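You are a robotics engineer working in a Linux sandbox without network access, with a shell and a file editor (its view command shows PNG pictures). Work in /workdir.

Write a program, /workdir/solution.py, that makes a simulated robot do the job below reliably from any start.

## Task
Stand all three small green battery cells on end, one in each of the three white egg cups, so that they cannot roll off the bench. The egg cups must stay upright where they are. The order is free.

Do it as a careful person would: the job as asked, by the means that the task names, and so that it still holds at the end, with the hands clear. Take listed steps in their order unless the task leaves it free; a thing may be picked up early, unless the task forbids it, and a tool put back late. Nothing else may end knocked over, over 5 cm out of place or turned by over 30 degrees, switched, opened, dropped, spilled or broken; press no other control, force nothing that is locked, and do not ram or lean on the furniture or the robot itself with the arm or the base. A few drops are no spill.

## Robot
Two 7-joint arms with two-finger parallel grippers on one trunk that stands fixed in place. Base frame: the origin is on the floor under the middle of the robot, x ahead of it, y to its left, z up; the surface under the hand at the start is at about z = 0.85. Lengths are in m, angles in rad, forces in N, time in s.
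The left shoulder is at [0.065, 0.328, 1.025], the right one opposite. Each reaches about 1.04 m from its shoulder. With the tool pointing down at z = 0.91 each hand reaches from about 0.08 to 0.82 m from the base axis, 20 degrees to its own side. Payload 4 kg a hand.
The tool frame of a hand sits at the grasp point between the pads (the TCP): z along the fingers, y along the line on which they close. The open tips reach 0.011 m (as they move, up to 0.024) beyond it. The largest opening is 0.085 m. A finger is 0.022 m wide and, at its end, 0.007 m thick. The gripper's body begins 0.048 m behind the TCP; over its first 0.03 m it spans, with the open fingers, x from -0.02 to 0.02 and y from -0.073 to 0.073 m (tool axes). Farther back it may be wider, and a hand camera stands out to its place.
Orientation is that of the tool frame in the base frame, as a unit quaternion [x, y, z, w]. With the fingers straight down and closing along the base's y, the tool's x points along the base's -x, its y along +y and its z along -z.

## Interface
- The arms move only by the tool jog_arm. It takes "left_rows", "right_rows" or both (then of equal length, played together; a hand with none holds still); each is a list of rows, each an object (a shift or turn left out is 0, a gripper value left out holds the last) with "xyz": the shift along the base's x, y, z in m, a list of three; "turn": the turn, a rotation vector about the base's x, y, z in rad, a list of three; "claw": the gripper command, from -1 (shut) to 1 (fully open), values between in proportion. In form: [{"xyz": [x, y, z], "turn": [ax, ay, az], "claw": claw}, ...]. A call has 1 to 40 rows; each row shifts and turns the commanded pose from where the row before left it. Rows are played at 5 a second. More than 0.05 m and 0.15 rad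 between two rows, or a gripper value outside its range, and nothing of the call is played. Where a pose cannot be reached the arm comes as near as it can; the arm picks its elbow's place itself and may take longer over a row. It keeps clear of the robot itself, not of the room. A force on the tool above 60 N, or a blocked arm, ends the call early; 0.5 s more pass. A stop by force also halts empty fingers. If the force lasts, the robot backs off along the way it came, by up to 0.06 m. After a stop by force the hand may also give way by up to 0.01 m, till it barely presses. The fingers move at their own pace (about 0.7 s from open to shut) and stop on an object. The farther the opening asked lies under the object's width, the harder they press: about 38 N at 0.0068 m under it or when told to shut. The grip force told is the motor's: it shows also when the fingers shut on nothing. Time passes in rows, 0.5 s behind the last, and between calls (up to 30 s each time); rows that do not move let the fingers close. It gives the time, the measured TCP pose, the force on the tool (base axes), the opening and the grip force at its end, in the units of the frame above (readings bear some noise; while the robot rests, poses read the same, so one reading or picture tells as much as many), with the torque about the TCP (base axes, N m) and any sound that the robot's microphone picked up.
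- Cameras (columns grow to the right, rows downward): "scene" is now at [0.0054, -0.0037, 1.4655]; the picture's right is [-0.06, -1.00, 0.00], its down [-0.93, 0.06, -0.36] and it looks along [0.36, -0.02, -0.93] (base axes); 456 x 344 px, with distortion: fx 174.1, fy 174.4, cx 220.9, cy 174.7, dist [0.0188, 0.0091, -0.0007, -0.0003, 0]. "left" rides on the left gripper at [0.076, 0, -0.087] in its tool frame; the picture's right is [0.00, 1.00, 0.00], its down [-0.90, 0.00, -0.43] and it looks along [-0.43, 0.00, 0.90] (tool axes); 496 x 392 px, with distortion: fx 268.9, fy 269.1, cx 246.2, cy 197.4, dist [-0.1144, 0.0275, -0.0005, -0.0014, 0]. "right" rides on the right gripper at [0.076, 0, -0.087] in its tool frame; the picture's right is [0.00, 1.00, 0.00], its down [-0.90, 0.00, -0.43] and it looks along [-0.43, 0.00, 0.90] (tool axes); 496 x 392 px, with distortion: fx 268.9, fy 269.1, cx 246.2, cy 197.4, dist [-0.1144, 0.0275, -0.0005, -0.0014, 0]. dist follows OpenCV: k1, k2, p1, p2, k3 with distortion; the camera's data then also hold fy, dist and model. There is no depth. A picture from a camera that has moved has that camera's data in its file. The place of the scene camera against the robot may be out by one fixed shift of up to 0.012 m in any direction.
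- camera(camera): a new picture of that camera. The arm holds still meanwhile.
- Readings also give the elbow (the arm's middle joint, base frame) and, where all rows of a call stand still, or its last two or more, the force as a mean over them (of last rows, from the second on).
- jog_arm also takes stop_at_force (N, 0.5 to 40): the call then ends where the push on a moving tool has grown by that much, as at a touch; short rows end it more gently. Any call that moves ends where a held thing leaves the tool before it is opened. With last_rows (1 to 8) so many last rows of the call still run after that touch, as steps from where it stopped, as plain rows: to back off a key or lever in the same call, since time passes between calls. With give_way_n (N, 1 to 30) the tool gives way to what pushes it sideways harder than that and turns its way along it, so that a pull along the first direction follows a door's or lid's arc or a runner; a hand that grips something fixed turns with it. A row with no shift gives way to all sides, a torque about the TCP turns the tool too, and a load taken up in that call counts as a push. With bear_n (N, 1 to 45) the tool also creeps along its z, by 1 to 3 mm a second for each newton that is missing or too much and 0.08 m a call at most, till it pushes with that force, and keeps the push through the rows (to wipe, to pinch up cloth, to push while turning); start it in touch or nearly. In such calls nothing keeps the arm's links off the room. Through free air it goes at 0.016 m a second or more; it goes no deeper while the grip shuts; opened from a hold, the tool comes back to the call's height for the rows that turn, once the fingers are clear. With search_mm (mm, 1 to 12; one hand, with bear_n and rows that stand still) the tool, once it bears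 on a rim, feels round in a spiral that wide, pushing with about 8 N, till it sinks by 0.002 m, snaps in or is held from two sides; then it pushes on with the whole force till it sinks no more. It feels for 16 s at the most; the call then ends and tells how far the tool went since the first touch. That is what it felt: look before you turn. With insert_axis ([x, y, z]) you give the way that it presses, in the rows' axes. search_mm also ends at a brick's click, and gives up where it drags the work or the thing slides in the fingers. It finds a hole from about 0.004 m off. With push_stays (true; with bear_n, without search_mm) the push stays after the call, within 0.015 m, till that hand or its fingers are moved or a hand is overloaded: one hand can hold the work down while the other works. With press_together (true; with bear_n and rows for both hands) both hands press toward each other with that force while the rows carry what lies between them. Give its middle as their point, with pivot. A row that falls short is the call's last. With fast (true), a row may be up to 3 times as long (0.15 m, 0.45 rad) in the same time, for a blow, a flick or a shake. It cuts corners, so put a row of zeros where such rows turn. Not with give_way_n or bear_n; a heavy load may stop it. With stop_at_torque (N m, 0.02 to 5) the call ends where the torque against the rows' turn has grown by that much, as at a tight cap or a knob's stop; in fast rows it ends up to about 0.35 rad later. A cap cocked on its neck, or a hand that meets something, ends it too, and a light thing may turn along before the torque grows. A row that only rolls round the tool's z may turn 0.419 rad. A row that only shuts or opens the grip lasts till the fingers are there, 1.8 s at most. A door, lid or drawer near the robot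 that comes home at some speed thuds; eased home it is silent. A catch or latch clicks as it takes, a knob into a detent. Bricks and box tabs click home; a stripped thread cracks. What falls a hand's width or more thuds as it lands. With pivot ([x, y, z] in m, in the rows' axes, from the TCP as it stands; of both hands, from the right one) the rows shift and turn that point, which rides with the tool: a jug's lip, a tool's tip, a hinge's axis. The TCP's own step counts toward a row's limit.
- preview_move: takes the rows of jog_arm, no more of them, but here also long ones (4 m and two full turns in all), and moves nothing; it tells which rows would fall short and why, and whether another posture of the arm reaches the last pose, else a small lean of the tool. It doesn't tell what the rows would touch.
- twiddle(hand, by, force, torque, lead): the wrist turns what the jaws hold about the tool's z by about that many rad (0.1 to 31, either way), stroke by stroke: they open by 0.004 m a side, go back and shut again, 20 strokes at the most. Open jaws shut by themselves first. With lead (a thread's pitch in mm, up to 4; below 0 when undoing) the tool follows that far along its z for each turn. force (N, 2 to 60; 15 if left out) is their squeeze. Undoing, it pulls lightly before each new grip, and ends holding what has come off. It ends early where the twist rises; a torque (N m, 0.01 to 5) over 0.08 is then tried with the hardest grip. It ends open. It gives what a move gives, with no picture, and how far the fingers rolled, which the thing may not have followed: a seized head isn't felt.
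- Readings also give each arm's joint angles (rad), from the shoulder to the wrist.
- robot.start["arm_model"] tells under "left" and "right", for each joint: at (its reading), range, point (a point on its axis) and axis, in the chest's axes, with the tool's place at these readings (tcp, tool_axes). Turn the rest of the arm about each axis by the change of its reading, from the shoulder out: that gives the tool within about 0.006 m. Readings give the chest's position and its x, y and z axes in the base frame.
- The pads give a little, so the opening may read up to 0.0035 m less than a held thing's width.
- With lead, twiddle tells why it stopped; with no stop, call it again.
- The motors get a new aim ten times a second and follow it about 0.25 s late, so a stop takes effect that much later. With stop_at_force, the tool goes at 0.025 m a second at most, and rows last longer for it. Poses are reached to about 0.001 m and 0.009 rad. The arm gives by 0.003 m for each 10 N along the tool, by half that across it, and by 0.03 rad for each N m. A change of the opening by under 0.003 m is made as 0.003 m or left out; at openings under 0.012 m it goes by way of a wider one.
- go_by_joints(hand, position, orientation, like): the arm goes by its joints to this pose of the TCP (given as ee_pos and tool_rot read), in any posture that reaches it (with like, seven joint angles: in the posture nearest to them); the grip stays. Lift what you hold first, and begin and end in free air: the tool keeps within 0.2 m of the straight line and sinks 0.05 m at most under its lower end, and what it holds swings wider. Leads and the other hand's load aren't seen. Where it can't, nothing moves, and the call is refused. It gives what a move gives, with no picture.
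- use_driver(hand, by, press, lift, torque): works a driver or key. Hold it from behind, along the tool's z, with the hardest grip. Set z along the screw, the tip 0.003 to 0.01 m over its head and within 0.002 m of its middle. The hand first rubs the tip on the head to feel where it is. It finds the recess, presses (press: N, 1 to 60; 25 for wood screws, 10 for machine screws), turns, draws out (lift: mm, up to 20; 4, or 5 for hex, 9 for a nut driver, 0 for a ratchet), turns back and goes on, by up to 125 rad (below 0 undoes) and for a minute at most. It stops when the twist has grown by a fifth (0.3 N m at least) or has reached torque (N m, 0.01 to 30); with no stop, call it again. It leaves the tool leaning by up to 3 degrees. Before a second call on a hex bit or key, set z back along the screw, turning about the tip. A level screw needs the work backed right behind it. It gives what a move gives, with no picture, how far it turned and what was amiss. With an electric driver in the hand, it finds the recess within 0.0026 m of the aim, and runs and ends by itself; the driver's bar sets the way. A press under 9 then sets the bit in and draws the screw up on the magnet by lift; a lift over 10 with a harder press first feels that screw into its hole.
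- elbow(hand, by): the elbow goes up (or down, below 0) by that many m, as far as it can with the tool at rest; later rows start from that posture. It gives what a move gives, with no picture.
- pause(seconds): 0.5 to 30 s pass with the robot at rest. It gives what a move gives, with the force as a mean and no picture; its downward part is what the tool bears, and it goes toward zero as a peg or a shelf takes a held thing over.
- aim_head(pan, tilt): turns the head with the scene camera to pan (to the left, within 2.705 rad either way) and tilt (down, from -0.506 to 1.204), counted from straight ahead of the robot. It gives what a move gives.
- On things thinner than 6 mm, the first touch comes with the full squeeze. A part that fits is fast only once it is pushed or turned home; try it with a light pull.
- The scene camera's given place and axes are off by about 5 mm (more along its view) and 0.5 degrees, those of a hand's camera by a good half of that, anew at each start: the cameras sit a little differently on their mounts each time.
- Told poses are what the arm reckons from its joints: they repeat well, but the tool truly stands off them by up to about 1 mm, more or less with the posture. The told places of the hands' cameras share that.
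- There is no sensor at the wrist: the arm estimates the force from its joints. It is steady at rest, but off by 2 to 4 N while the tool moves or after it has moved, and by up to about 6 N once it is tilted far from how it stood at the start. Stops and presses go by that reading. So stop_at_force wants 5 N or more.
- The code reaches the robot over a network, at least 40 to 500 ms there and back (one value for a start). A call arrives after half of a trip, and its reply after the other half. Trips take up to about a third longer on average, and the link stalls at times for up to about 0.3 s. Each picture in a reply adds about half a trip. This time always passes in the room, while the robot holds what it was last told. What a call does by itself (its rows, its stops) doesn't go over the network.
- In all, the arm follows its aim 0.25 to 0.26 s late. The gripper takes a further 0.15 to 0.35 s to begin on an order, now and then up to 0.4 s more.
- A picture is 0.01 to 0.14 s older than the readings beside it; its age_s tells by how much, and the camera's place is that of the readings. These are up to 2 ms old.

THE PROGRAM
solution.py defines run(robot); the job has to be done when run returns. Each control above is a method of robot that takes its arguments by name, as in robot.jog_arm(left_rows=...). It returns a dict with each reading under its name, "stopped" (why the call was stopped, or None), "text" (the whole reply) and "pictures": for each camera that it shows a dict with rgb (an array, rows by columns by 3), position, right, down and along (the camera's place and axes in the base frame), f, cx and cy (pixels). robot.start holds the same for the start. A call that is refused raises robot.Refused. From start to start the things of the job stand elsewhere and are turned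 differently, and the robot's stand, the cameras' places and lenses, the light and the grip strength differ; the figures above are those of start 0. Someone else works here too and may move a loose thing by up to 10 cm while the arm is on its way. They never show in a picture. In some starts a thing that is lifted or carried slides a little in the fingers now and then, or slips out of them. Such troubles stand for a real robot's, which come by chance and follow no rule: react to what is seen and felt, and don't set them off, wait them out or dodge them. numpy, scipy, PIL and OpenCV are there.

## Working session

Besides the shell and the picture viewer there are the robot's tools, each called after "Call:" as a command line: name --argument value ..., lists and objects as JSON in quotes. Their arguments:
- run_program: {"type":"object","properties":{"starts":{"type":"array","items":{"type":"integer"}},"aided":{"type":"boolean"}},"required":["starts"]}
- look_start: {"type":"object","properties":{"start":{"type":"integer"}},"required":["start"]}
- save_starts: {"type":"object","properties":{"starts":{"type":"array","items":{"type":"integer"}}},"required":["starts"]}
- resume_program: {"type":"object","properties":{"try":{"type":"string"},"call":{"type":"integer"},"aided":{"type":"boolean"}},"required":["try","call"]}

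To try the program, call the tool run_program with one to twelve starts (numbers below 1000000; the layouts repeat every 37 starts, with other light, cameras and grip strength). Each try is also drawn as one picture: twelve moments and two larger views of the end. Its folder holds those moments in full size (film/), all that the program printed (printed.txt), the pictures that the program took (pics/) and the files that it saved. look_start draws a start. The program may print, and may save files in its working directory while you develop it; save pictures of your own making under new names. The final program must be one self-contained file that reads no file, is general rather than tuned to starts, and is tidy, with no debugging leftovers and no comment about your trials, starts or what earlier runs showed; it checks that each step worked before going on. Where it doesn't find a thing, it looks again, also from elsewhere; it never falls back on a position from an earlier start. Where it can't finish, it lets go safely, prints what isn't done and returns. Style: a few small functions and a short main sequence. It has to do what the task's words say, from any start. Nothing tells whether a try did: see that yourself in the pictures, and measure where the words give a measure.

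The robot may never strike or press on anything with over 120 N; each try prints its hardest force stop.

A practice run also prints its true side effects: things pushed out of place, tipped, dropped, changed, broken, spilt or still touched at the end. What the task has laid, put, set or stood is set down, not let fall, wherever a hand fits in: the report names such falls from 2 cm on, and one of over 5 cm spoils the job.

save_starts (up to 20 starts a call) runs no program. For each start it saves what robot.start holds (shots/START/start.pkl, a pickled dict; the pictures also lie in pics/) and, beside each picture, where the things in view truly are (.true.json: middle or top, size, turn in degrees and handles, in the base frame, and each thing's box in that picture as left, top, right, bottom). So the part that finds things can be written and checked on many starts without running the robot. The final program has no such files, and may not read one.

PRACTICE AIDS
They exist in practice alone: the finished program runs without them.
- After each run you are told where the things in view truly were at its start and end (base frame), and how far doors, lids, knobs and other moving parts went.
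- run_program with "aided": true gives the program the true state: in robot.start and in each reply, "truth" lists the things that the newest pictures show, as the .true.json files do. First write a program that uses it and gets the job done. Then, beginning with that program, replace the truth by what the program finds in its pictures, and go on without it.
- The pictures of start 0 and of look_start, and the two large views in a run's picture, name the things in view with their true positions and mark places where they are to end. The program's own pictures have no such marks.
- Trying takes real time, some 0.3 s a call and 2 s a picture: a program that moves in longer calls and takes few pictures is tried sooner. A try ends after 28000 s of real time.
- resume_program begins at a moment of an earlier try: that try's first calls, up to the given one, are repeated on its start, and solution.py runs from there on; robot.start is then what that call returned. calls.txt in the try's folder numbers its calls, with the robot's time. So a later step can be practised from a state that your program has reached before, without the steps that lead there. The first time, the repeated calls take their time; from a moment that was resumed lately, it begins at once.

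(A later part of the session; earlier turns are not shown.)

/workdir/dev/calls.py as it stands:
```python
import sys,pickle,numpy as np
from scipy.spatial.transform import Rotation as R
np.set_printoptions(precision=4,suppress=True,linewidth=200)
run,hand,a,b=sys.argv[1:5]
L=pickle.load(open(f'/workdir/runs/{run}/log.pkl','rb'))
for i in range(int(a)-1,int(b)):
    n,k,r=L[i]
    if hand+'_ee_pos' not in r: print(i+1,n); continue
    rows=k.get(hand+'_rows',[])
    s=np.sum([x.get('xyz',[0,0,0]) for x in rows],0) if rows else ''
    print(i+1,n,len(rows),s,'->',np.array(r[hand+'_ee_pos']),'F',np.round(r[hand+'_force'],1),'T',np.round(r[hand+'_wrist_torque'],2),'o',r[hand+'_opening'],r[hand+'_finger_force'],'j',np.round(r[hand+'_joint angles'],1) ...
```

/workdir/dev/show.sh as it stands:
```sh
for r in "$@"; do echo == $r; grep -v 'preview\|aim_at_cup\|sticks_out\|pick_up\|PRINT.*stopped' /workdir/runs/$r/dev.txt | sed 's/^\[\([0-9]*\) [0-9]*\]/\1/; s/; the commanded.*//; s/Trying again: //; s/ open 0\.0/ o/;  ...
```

```bash
cd /workdir/dev; bash show.sh 009_start8 009_start23; python calls.py 008_start4 left 322 327 | cut -c1-190; python calls.py 008_start11 left 127 132 | cut -c1-190; python slips.py $(cd ../runs; ls -d 009_*) | tr '|' '\n' | grep LOST
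```

```text
== 009_start8

16 survey 470,334,857@65/0(e1 t0) 402,-70,857@343/0(e2 t0) 383,-122,857@102/0(e1 t0)
22 plan left 11.4 move o33 383,-122,857@102/0 tilt 15 az 84 -> 431,-180,857@180/0 az 180 [0.5]
29 stopped stopped in row 8 (left hand): the held thing left the tool
46 survey 471,334,857@65/0(e1 t0) 402,-70,857@343/0(e2 t0) 381,-122,857@85/0(e1 t0)
53 plan right 10.5 move o33 381,-122,857@85/0 tilt 15 az 103 -> 431,-180,857@180/0 az 180 [0.3]
63 PRINT the fingers did not close on the cell
76 survey 471,334,857@65/0(e1 t0) 402,-70,857@343/0(e2 t0) 378,-202,857@87/0(e1 t0)
83 plan right 8.7 move o24 402,-70,857@343/0 tilt 15 az 163 -> 431,-60,857@260/0 az 80 [0.1] [1.3]
109 survey 470,333,857@65/0(e1 t0) 431,-62,857@260/0(e3 t0) 378,-202,857@86/0(e2 t0)
111 plan right 0.2 UP o24 431,-62,857@260/0 tilt 45 az 260 -> 512,-19,897@0/90 az 164 [-0.1]
119 stopped stopped in row 12 (right hand): the held thing left the tool
138 survey 470,334,857@66/0(e1 t0) 508,-88,857@303/0(e2 t0) 378,-202,857@86/0(e2 t0)
143 plan left 11.9 move o64 378,-202,857@86/0 tilt 45 az 176 -> 451,-180,857@119/0 az 209 [-0.3] [2.1]
169 survey 470,333,857@65/0(e1 t0) 508,-88,857@303/0(e2 t0) 452,-179,857@118/0(e2 t0)
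170 plan right 0.0 UP o24 452,-179,857@118/0 tilt 45 az 118 -> 467,-362,897@0/90 az 135 [-0.1] [1.1]
198 survey 466,-363,897@0/90(e2 t90) 470,334,857@65/0(e1 t0) 508,-88,857@303/0(e2 t0)
200 plan left 13.9 move o42 470,334,857@65/0 tilt 15 az 210 -> 431,180,857@260/0 az 80 [-0.8] [5.7]
228 survey 466,-362,897@0/90(e2 t90) 508,-88,857@303/0(e3 t0) 431,178,857@260/0(e3 t0)
229 plan left 0.0 UP o24 431,178,857@260/0 tilt 45 az 260 -> 498,234,897@0/90 az 210 [-0.3] [3.3]
257 survey 465,-363,897@0/90(e2 t90) 501,236,897@0/90(e1 t90) 509,-88,857@303/0(e2 t0)
257 plan NONE
257 PRINT no free way to a and a cup was found
270 survey 465,-362,897@0/90(e2 t90) 501,236,897@0/90(e1 t90) 508,-89,857@303/0(e3 t0)
270 plan NONE
270 PRINT no free way to a and a cup was found
283 survey 465,-362,897@0/90(e2 t90) 501,236,897@0/90(e1 t90) 508,-89,857@303/0(e3 t0)
285 plan left 38.1 move o64 508,-89,857@303/0 tilt 45 az 213 -> 431,-120,857@180/0 az 89 [0.1] [0.6]
313 survey 465,-362,897@0/90(e2 t90) 501,235,897@0/90(e1 t90) 431,-123,857@179/0(e2 t0)
314 plan left 0.0 UP o24 431,-123,857@179/0 tilt 45 az 179 -> 513,-19,897@0/90 az 180 [0.3]
321 stopped stopped in row 8 (left hand): the held thing left the tool
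340 survey 466,-363,897@0/90(e2 t90) 501,236,897@0/90(e1 t90) 424,-126,857@180/0(e2 t0)
341 plan left 0.0 UP o24 424,-126,857@180/0 tilt 45 az 180 -> 512,-19,897@0/90 az 180 [0.2] [3.2]
371 survey 466,-362,897@0/90(e2 t90) 501,236,897@0/90(e1 t90) 513,-20,897@0/90(e2 t90)
371 PRINT All cells stand in their cups.
371 end real 774

== 009_start23

16 survey 470,257,857@242/0(e1 t0) 339,33,857@271/0(e2 t0) 346,-142,857@211/0(e3 t0)
18 plan right 0.8 UP o24 339,33,857@271/0 tilt 35 az 271 -> 450,-20,897@0/90 az 164 [0.3]
25 stopped stopped in row 12 (right hand): the held thing left the tool
42 survey 470,256,857@243/0(e0 t0) 337,-22,857@273/0(e2 t45) 346,-142,857@211/0(e3 t0)
43 plan left 1.4 UP o24 346,-142,857@211/0 tilt 35 az 211 -> 344,-72,897@0/90 az 75 [0.3] [3.0]
73 survey 342,-75,897@0/90(e3 t90) 470,257,857@242/0(e1 t0) 337,-22,857@272/0(e2 t45)
77 plan left 10.4 move o24 337,-22,857@272/0 tilt 15 az 92 -> 363,0,857@100/0 az 280 [-0.2] [1.5]
105 survey 342,-75,897@0/90(e2 t90) 470,257,857@243/0(e1 t0) 362,3,857@99/0(e2 t45)
106 plan right 0.5 UP o24 362,3,857@99/0 tilt 35 az 99 -> 450,-21,897@0/90 az 164 [-0.2]
113 stopped stopped in row 12 (right hand): the held thing left the tool
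130 survey 342,-75,897@0/90(e2 t90) 470,257,857@243/0(e1 t0) 346,41,857@140/0(e2 t45)
131 plan right 0.5 UP o24 346,41,857@140/0 tilt 35 az 140 -> 450,-21,897@0/90 az 164 [-0.0] [1.8]
161 survey 342,-75,897@0/90(e2 t90) 450,-22,897@0/90(e2 t90) 470,257,857@243/0(e1 t0)
163 plan right 35.9 move o42 470,257,857@243/0 tilt 45 az 208 -> 443,240,857@160/0 az 160 [0.1] [0.4]
191 survey 342,-76,897@0/90(e3 t90) 449,-22,897@0/90(e2 t90) 443,242,857@160/0(e2 t0)
192 plan right 0.0 UP o24 443,242,857@160/0 tilt 45 az 160 -> 394,161,897@0/90 az 164 [-0.2] [2.1]
220 survey 342,-76,897@0/90(e3 t90) 450,-22,897@0/90(e2 t90) 394,161,897@0/90(e1 t90)
220 PRINT All cells stand in their cups.
220 end real 467

322 jog_arm 9 [ 0.0235 -0.3366 -0.1727] -> [0.3038 0.2122 0.9575] F [ 0.3 -1.7  0.7] T [ 0.06  0.26 -0.1 ] o 0.0236 0.1 j [-1.4 -1.9 -0.7  2.1 -0.8  1.6 -0.5] 
323 camera
324 jog_arm 1 [0.0003 0.0002 0.    ] -> [0.3043 0.2135 0.9578] F [ 1.2 -1.5  1. ] T [0.07 0.29 0.04] o 0.0236 0.1 j [-1.4 -1.9 -0.7  2.1 -0.8  1.6 -0.5] 
325 jog_arm 21 [ 0.      0.     -0.0833] -> [0.3045 0.2135 0.8947] F [ 1.4 -0.9  2.3] T [ 0.01  0.36 -0.02] o 0.0236 0.0 j [-1.4 -2.1 -0.7  2.1 -0.9  1.8 -0.5] 
326 jog_arm 1 [0 0 0] -> [0.3044 0.2135 0.8948] F [ 1.4 -0.9  2.4] T [ 0.    0.37 -0.04] o 0.0236 0.1 j [-1.4 -2.1 -0.7  2.1 -0.9  1.8 -0.5] 
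327 jog_arm 3 [0.    0.    0.073] -> [0.3044 0.2134 0.9683] F [ 2.7 -0.3  2.5] T [-0.13  0.63  0.01] o 0.0236 0.1 j [-1.4 -1.8 -0.7  2.1 -0.8  1.6 -0.4] 
127 jog_arm 10 [ 0.0428 -0.3954 -0.1727] -> [0.3226 0.1544 0.958 ] F [ 1.7  1.8 -2.6] T [ 0.06 -0.05  0.06] o 0.0241 0.1 j [-1.4 -1.8 -0.8  1.9 -0.8  1.7 -0.7] 
128 camera
129 jog_arm 1 [-0.0006 -0.0017  0.    ] -> [0.3227 0.1531 0.9575] F [ 1.5 -0.3 -1.5] T [ 0.11 -0.02  0.3 ] o 0.0241 0.0 j [-1.4 -1.8 -0.8  1.9 -0.8  1.7 -0.7] 
130 jog_arm 21 [ 0.      0.     -0.0833] -> [0.3221 0.1531 0.8775] F [ 3.6 -0.2  0.8] T [0.01 0.47 0.45] o 0.0241 0.0 j [-1.4 -2.1 -0.7  1.9 -1.   1.9 -0.7] 
131 jog_arm 1 [0 0 0] -> [0.3221 0.1531 0.8775] F [ 3.6 -0.3  0.8] T [0.01 0.46 0.45] o 0.0241 0.0 j [-1.4 -2.1 -0.7  1.9 -1.   1.9 -0.7] 
132 jog_arm 4 [0.     0.     0.0902] -> [0.3222 0.1529 0.968 ] F [ 2.2  2.1 -1.7] T [-0.13  0.01  0.04] o 0.0241 0.0 j [-1.4 -1.8 -0.8  1.9 -0.8  1.7 -0.7] 
 r55 t35 h0.1 a21 o13.6 F23 LOST(1, 'row 7 ', 'z37') 
 r151 t45 h0.4 a18 o13.6 F25 LOST(1, 'row 14', 'z83') 
009_start23 r24 t35 h0.4 a21 o13.5 F38 LOST(1, 'row 12', 'z68') 
 r112 t35 h0.3 a19 o13.5 F38 LOST(1, 'row 12', 'z70') 
009_start8 l28 t15 h0.7 a12 o13.6 F38 LOST(1, 'row 8 ', 'z42') 
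 r117 t45 h0.3 a18 o13.6 F38 LOST(2, 'row 12', 'z102') 
 l320 t45 h0.5 a17 o13.6 F37 LOST(1, 'row 8 ', 'z42') 
```

```bash
cd /workdir; ls; ls dev; wc -l dev/*.py; cat dev/build.sh
```

```text
__pycache__
dev
pics
runs
shots
solution.py
start0
a_head.py
acc.py
b_see.py
build.sh
c_arm.py
cache
calls.py
crop.py
d_plan.py
data.py
drift.py
drift2.py
drift3.py
e1.py
e2.py
e3.py
e_act.py
exlib.py
handview.py
kin.py
lg.py
m.png
m2.png
mkcache.py
mont.py
obs.py
old7
p0.txt
p1.txt
p_motion.py
show.sh
shown.py
slips.py
summ.py
survey_sim.py
t1.py
t_close.py
t_crop.py
t_cup.py
t_cupfit.py
t_dbg.py
t_hover.py
t_in.py
t_meas.py
t_plan.py
t_see.py
v0.py
v1.py
w1.py
w2.py
y_exp.py
z_dev.py
   74 dev/a_head.py
   24 dev/acc.py
  268 dev/b_see.py
  187 dev/c_arm.py
   11 dev/calls.py
   22 dev/crop.py
  184 dev/d_plan.py
   10 dev/data.py
   18 dev/drift.py
   18 dev/drift2.py
   18 dev/drift3.py
   30 dev/e1.py
   28 dev/e2.py
   25 dev/e3.py
  152 dev/e_act.py
   44 dev/exlib.py
   22 dev/handview.py
   29 dev/kin.py
   16 dev/lg.py
   16 dev/mkcache.py
    8 dev/mont.py
   35 dev/obs.py
   85 dev/p_motion.py
   12 dev/shown.py
   18 dev/slips.py
    9 dev/summ.py
   12 dev/survey_sim.py
   16 dev/t1.py
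   20 dev/t_close.py
   13 dev/t_crop.py
   14 dev/t_cup.py
   20 dev/t_cupfit.py
    7 dev/t_dbg.py
   11 dev/t_hover.py
   10 dev/t_in.py
   12 dev/t_meas.py
   34 dev/t_plan.py
   21 dev/t_see.py
   28 dev/v0.py
   85 dev/v1.py
   16 dev/w1.py
   22 dev/w2.py
   16 dev/y_exp.py
   57 dev/z_dev.py
 1777 total
cd /workdir/dev
python - "$1" <<'P'
import sys
parts=['a_head.py','b_see.py','c_arm.py','d_plan.py','e_act.py']+{'dev':['z_dev.py'],'exp':['y_exp.py','z_dev.py'],'final':[]}[sys.argv[1]]
open('/workdir/solution.py','w').write('\n\n\n'.join(open(f).read().strip('\n') for f in parts)+'\n')
P
python -m py_compile /workdir/solution.py && wc -l /workdir/solution.py
```

```bash
cd /workdir/dev; cat a_head.py b_see.py
```

```text
"""Stand three green battery cells on their flat ends, one in each of three egg cups.

Each round surveys the bench with both hand cameras, plans one move and carries it out.
A cell is gripped at its silver end by a leaning hand, which then leans the other way to
upend it. A cell that leaves no room for that grip is first laid down in a better place.
Poses are (position, rotation matrix) pairs in the robot's base frame.
"""
import contextlib
import itertools
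from collections import namedtuple

import cv2
import numpy as np
from scipy import ndimage
from scipy.optimize import least_squares
from scipy.spatial.transform import Rotation

COUNT = 3
BENCH = 0.85
CUP_FLOOR, RIM, RIM_RADIUS = BENCH + 0.022, BENCH + 0.046, 0.0242
LENGTH, GREEN_LENGTH, RADIUS = 0.05, 0.037, 0.00675
AHEAD, LEFT, UP = np.eye(3)
LEVEL, ANYWHERE = AHEAD + LEFT, np.ones(3)
FINGERS_DOWN = np.diag([-1.0, 1.0, -1.0])

CARRY_HEIGHT = BENCH + 0.09
MOVING_COST, TOO_COSTLY = 7, 40
NO_WAY = (np.inf, None, None)
ROUNDS, MOST_SETBACKS = 24, 10

# Poses of the left hand as (position, lean toward the robot, twist); the right hand mirrors them.
PARKED = ((0.28, 0.55, 1.13), 0, 1.25 * np.pi)
VIEWPOINTS = (((0.31, 0.3, 1.17), 0.25, 1.45 * np.pi), ((0.32, 0.2, 1.17), 0.35, np.pi),
              ((0.30, 0.2, 1.17), 0.25, 0.5 * np.pi), ((0.29, 0.2, 1.17), 0.25, 0.2))
VIEWPOINT_SHIFTS = ((0, 0, 0), (0, 0.1, -0.04), (0.02, -0.04, -0.07))
ELBOW_UP = [-0.8, 0, 0, 1.6, 0, 1.6, 0]

Cell = namedtuple("Cell", "foot axis")
Scene = namedtuple("Scene", "cups cells clutter front back failed")
Grasp = namedtuple("Grasp", "cost pose held opening width")
Job = namedtuple("Job", "cost cell grasp pick target place")


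class Setback(Exception):
    """A step did not go as planned; holds the reason and any hand pose that is better avoided."""


def turn(vector):
    return cv2.Rodrigues(np.asarray(vector, float))[0]


def turn_between(a, b):
    return Rotation.from_matrix(b @ a.T).as_rotvec()


def unit(vectors):
    return vectors / (np.linalg.norm(vectors, axis=-1, keepdims=True) + 1e-12)


def level(angles):
    return np.stack([np.cos(angles), np.sin(angles), np.zeros_like(angles)], -1)


def apart(a, b):
    return np.linalg.norm((a - b)[..., :2], axis=-1)


def grid(xs, ys, z):
    return np.stack(np.broadcast_arrays(xs[:, None], ys[None], z), -1)


def middle(cell):
    return cell.foot + LENGTH / 2 * cell.axis

class View:
    """A hand camera's picture as colour features; mount is its error of place and aim."""

    def __init__(self, picture, mount):
        self.picture, self.mount = picture, mount
        smooth = cv2.GaussianBlur(picture["rgb"].astype("f4"), (0, 0), 0.6)
        red, green, blue = np.log(smooth + 8).transpose(2, 0, 1)
        row, column = np.indices(red.shape)
        fingers = (row > 228) & (abs(column - picture["cx"]) > 78) | (row > 345)
        colour = cv2.GaussianBlur(np.dstack([blue - red, 1.5 * (green - np.maximum(red, blue))]), (0, 0), 1.2)
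        features = (blue, blue - green, np.minimum(green - np.maximum(red, blue), 0.45),
                    np.linalg.norm(np.gradient(colour, axis=(0, 1)), axis=(0, 3)))
        self.bright, self.pale, self.green, self.edges = (np.where(fingers, np.nan, f) for f in features)

    def place(self):
        axes = np.array([self.picture[k] for k in ("right", "down", "along")])
        return self.picture["position"] + self.mount[:3] @ axes, turn(self.mount[3:]) @ axes

    def project(self, points):
        position, axes = self.place()
        local = (points - position) @ axes.T
        x, y = (local[..., i] / np.maximum(local[..., 2], 1e-3) for i in (0, 1))
        k1, k2, p1, p2, _ = self.picture["dist"]
        r2 = x * x + y * y
        gain = 1 + k1 * r2 + k2 * r2 * r2 + 2 * p1 * y + 2 * p2 * x
        return np.array([self.picture["cx"] + self.picture["f"] * (x * gain + p2 * r2),
                         self.picture["cy"] + self.picture["fy"] * (y * gain + p1 * r2)])

    def sample(self, image, points):
        """The image's values at a 2-D array of points, NaN where they are out of sight."""
        return cv2.remap(image, *self.project(points).astype("f4"), cv2.INTER_LINEAR, borderValue=np.nan)

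    def shows(self, point):
        around = point + 0.028 * level(np.arange(12) * np.pi / 6)
        return np.isfinite(self.sample(self.pale, around[None])).all()


def search_area(step, z):
    return grid(np.arange(0.16, 0.66, step), np.arange(-0.54, 0.54, step), z)


def agreed(views, feature, points, share):
    """The value of a feature that this share of the views reach, and at least two of them."""
    values = -np.sort([-view.sample(getattr(view, feature), points) for view in views], 0)
    rank = np.maximum(np.ceil(share * np.isfinite(values).sum(0)), 2).astype(int) - 1
    return np.nan_to_num(np.take_along_axis(values, rank[None], 0)[0], nan=-0.2)


def peaks(score, points, spacing, least):
    while score.max() > least:
        best = points.reshape(-1, 3)[score.argmax()]
        score = np.where(apart(points, best) < spacing, least, score)
        yield best


def rim_score(view, points):
    """How well a pale ring of a rim's size fits at each point of a level grid, from -1 to 1."""
    step = points[1, 0, 0] - points[0, 0, 0]
    half = round(RIM_RADIUS / step) + 4
    offsets = np.mgrid[-half:half + 1, -half:half + 1] * step
    radius = np.hypot(*offsets) + 1e-9
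    ring = np.exp(-0.5 * ((radius - RIM_RADIUS) / step) ** 2)
    score = 0
    for image in (view.bright, view.pale):
        slopes = np.array(np.gradient(view.sample(image, points), step))
        slopes = np.nan_to_num(slopes / np.hypot(np.hypot(*slopes), 60))
        for slope, kernel in zip(slopes, offsets / radius * ring / ring.sum()):
            score = score - cv2.filter2D(slope, -1, kernel, borderType=cv2.BORDER_CONSTANT) / 2
    return score


def fit_rim(view, near):
    """The middle of the rim within about 15 mm of a point, and how well it fits."""
    offsets = np.arange(-86, 87) * 0.0005
    points = grid(near[0] + offsets, near[1] + offsets, RIM)
    score, points = (cv2.resize(a[55:-55, 55:-55], None, fx=3, fy=3, interpolation=cv2.INTER_CUBIC)
                     for a in (rim_score(view, points), points))
    return points.reshape(-1, 3)[score.argmax()], score.max()


def find_cups(views, mounts):
    """The middles of the rims; the cameras' mount errors are fitted along with them."""
    points = search_area(0.001, RIM)
    votes = sum(np.maximum(cv2.dilate(rim_score(view, points), np.ones((13, 13))) - 0.35, 0) for view in views)
    rough = list(itertools.islice(peaks(cv2.GaussianBlur(votes, (0, 0), 4), points, 0.04, 0.2), COUNT))
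    fits = [(view, k, *fit_rim(view, cup)) for k, cup in enumerate(rough) for view in views if view.shows(cup)]
    sights = [(view, k, view.project(rim)) for view, k, rim, score in fits if score > 0.35]

    def misfit(values):
        mounts[:] = values[:12].reshape(2, 6)
        cups = np.c_[values[12:].reshape(-1, 2), [RIM] * len(rough)]
        pixels = [(view.project(cups[k]) - pixel) / 0.4 for view, k, pixel in sights]
        return np.concatenate(pixels + list(mounts / np.repeat([0.003, 0.005], 3)))

    first = np.concatenate([np.zeros(12)] + [cup[:2] for cup in rough])
    values = least_squares(misfit, first, loss="soft_l1", f_scale=1.5, x_scale=0.001).x
    misfit(values)
    return [np.r_[cup, RIM] for cup in values[12:].reshape(-1, 2)]


def on_cell(view, feet, axes, along, across):
    """Points on the side that each cell turns to the camera, or beside it, as (cell, point, xyz)."""
    sight = feet + GREEN_LENGTH / 2 * axes - view.place()[0]
    sideways = unit(np.cross(axes, sight))
    shows_foot = (sight * axes).sum(1, keepdims=True) > 0
    bulge = np.sqrt(np.maximum(RADIUS ** 2 - across ** 2, 0))
    bulge = bulge * np.where(shows_foot, np.clip(along / GREEN_LENGTH * 2 - 1, -1, 1), 1)
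    surface = np.stack(np.broadcast_arrays(along, across, bulge), -1)
    return feet[:, None] + surface @ np.stack([axes, sideways, np.cross(axes, sideways)], 1)


def body_score(view, feet, axes):
    """How much greener than its border each guessed cell is."""
    along, across = np.mgrid[-2.5:27, -7:8].reshape(2, -1) * [[GREEN_LENGTH / 25], [RADIUS / 4.5]]
    body = (abs(across) < RADIUS) & (along > 0) & (along < GREEN_LENGTH)
    green = view.sample(view.green, on_cell(view, feet, axes, along, across))
    return np.nan_to_num(green[:, body].mean(1) - green[:, ~body].mean(1))


def cap_score(views, cell):
    """How pale it is where the cell's silver cap would be."""
    along, across = np.mgrid[0.040:0.0485:0.001, -0.004:0.0045:0.001].reshape(2, -1)
    return np.nanmean([view.sample(view.pale, on_cell(view, cell.foot[None], cell.axis[None], along, across))
                    for view in views])


def fit_cell(views, cell, shift, swing):
    """Random search for the best fitting cell; shift and swing are its first spreads along x, y, z."""
    random = np.random.default_rng(0)
    for scale in 0.8 ** np.arange(18):
        noise = scale * random.normal(size=(2, 60, 3)) * (np.arange(60) > 0)[:, None]
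        axes = unit(cell.axis + noise[0] * swing)
        feet = cell.foot + noise[1] * shift + GREEN_LENGTH / 2 * (cell.axis - axes) * np.sign(shift)
        scores = np.mean([body_score(view, feet, axes) for view in views], 0)
        cell = Cell(feet[scores.argmax()], axes[scores.argmax()])
    return cell, scores.max()


def fit_unknown_cell(views, near, freedom):
    """The same for a cell that may point any way."""
    cell, _ = fit_cell(views, Cell(near - GREEN_LENGTH / 2 * AHEAD, AHEAD), 0.005 * freedom, 1.5 * freedom)
    flipped = Cell(cell.foot + GREEN_LENGTH * cell.axis, -cell.axis)
    return fit_cell(views, max(cell, flipped, key=lambda c: cap_score(views, c)), 0.002 * freedom, 0.1 * freedom)


def fit_loose_cell(views, near):
    """The same for a cell that lies flat on the bench, unless it clearly doesn't."""
    flat = fit_unknown_cell(views, np.r_[near[:2], BENCH + RADIUS], LEVEL)
    free = fit_unknown_cell(views, near, ANYWHERE)
    return free if free[1] > flat[1] + 0.08 and middle(free[0])[2] > BENCH + 0.009 else flat


def lying(cell):
    return cell.foot[2] < BENCH + RADIUS + 0.001 and abs(cell.axis[2]) < 0.01


def in_cup(cell, cup):
    return apart(middle(cell), cup) < RIM_RADIUS and middle(cell)[2] > CUP_FLOOR


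def standing_in(cup):
    return Cell(np.r_[cup[:2], CUP_FLOOR], UP)


def stands(cell, cups):
    return abs(cell.axis[2]) > 0.99 and any(in_cup(cell, cup) for cup in cups)


def postures_in(cup):
    """The ways in which a cell can stand in a cup or lean on its rim, with either end up."""
    for way in level(np.arange(36) * np.pi / 18):
        rests = [(standing_in(cup).foot + out * way, UP) for out in (0.001, 0.0035, 0.006)]
        for tilt in np.radians([28, 37, 46]):
            axis = np.sin(tilt) * way + np.cos(tilt) * UP
            at_rim = cup + (RIM_RADIUS - 0.004 - RADIUS / axis[2]) * way
            rests.append((at_rim - (RIM - CUP_FLOOR - RADIUS * np.sin(tilt)) / axis[2] * axis, axis))
        for low, axis in rests:
            yield from (Cell(low, axis), Cell(low + LENGTH * axis, -axis))


def posture_scores(view, cup, feet, axes):
    """How much of the green at a cup each guessed cell explains, by tracing rays through the rim's plane."""
    offsets = np.arange(-0.039, 0.04, 0.002)
    points = grid(cup[0] + offsets, cup[1] + offsets, RIM)
    green = np.nan_to_num(view.sample(view.green, points) - 0.08).clip(0).ravel()
    points = points.reshape(-1, 3)
    rays = unit(points - view.place()[0])
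    slope, along = axes @ rays.T, axes @ points.T - (feet * axes).sum(1, keepdims=True)
    a, b = 1.000001 - slope ** 2, (points * rays).sum(1) - feet @ rays.T - slope * along
    c = ((points - feet[:, None]) ** 2).sum(2) - along ** 2 - RADIUS ** 2
    half_chord = np.sqrt(np.maximum(b * b - a * c, 0)) / a
    near, far = -b / a - half_chord, -b / a + half_chord
    hits = (along + slope * near < GREEN_LENGTH) & (np.maximum(slope * near, slope * far) > -along) & (near < far)
    shown = hits & ((near < 0) | (apart(points, cup) < RIM_RADIUS - 0.002))
    return (shown @ green) ** 2 / (shown.sum(1) + 1)


def fit_in_cup(views, cup):
    """The posture that fits best; a standing cell shows little of its green, so it gets a head start."""
    feet, axes = np.array(list(postures_in(cup))).transpose(1, 0, 2)
    best = np.argmax(sum(posture_scores(view, cup, feet, axes) for view in views) * (1 + 0.08 * (axes[:, 2] == 1)))
    return Cell(feet[best], axes[best])


def green_within(view, cup):
    offsets = np.arange(-0.02, 0.0205, 0.001)
    points = grid(cup[0] + offsets, cup[1] + offsets, RIM)
    return np.percentile(view.sample(view.green, points)[apart(points, cup) < 0.02], 96)


def paint_out(views, cell):
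    """Take a cell's green out of the views, so that it isn't found twice."""
    for view in views:
        ends = view.project(cell.foot + np.outer([0, GREEN_LENGTH], cell.axis)).T
        width = view.picture["f"] * 3 * RADIUS / np.linalg.norm(cell.foot - view.place()[0])
        cv2.line(view.green, *ends.clip(-9999, 9999).astype(int), -0.2, int(width) + 1)


def find_cells(views, cups):
    """The cells in the cups, then those on the bench, then any on top of other things."""
    cells = []
    for cup in cups:
        seen = [view for view in views if view.shows(cup)]
        if seen and np.mean([green_within(view, cup) for view in seen]) > 0.16:
            cells.append(fit_in_cup(seen, cup))
            paint_out(views, cells[-1])
    for height in (RADIUS, 0.025, 0.05):
        points = search_area(0.002, BENCH + height)
        green = cv2.GaussianBlur(agreed(views, "green", points, 0.6), (0, 0), 2)
        for spot in itertools.islice(peaks(green, points, 0.025, 0.12), 2 * COUNT):
            seen = [view for view in views if view.shows(spot)]
            if len(seen) > 1 and len(cells) < COUNT:
                cell, score = fit_loose_cell(seen, spot)
                if score > 0.25:
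                    cells.append(cell)
                    paint_out(views, cell)
    return cells


def sticks_out(view, cell):
    """How much farther the foot of a held cell shows along its axis than expected."""
    along, across = np.mgrid[-0.02:0.02:0.00025, -0.004:0.0045:0.001]
    points = on_cell(view, cell.foot[None], cell.axis[None], along.ravel(), across.ravel())
    green = np.nan_to_num(view.sample(view.green, points)).clip(0.05).reshape(along.shape).mean(1)
    rises = ndimage.gaussian_filter1d(green, 4, order=1)
    return -along[rises.argmax(), 0] if rises.max() > 0.008 else np.inf


def find_front(views):
    """The x of the bench's front edge: the strongest straight outline that the views agree on."""
    points = grid(np.arange(0.15, 0.42, 0.002), np.arange(-0.3, 0.3, 0.005), BENCH)
    steps = np.array([np.gradient(view.sample(view.bright, points), axis=0) for view in views])
    steps = np.nan_to_num(steps).sum((0, 2)) / np.maximum(np.isfinite(steps).sum((0, 2)), 1)
    return points[steps.argmax(), 0, 0]


def find_clutter(views, cups, cells, front):
    """Points on the outlines of other things, each at the height where the views agree best."""
    heights = BENCH + np.arange(0, 0.036, 0.005)
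    edges = np.array([agreed(views, "edges", search_area(0.004, z), 1) for z in heights])
    points = search_area(0.004, heights[edges.argmax(0)])[edges.max(0) > 0.06]
    keep = points[:, 0] > front + 0.01
    for cup in cups:
        keep &= apart(points, cup) > RIM_RADIUS + 0.015
    for cell, along in itertools.product(cells, np.linspace(0, LENGTH, 6)):
        keep &= apart(points, cell.foot + along * cell.axis) > RADIUS + 0.009
    return points[keep]
```

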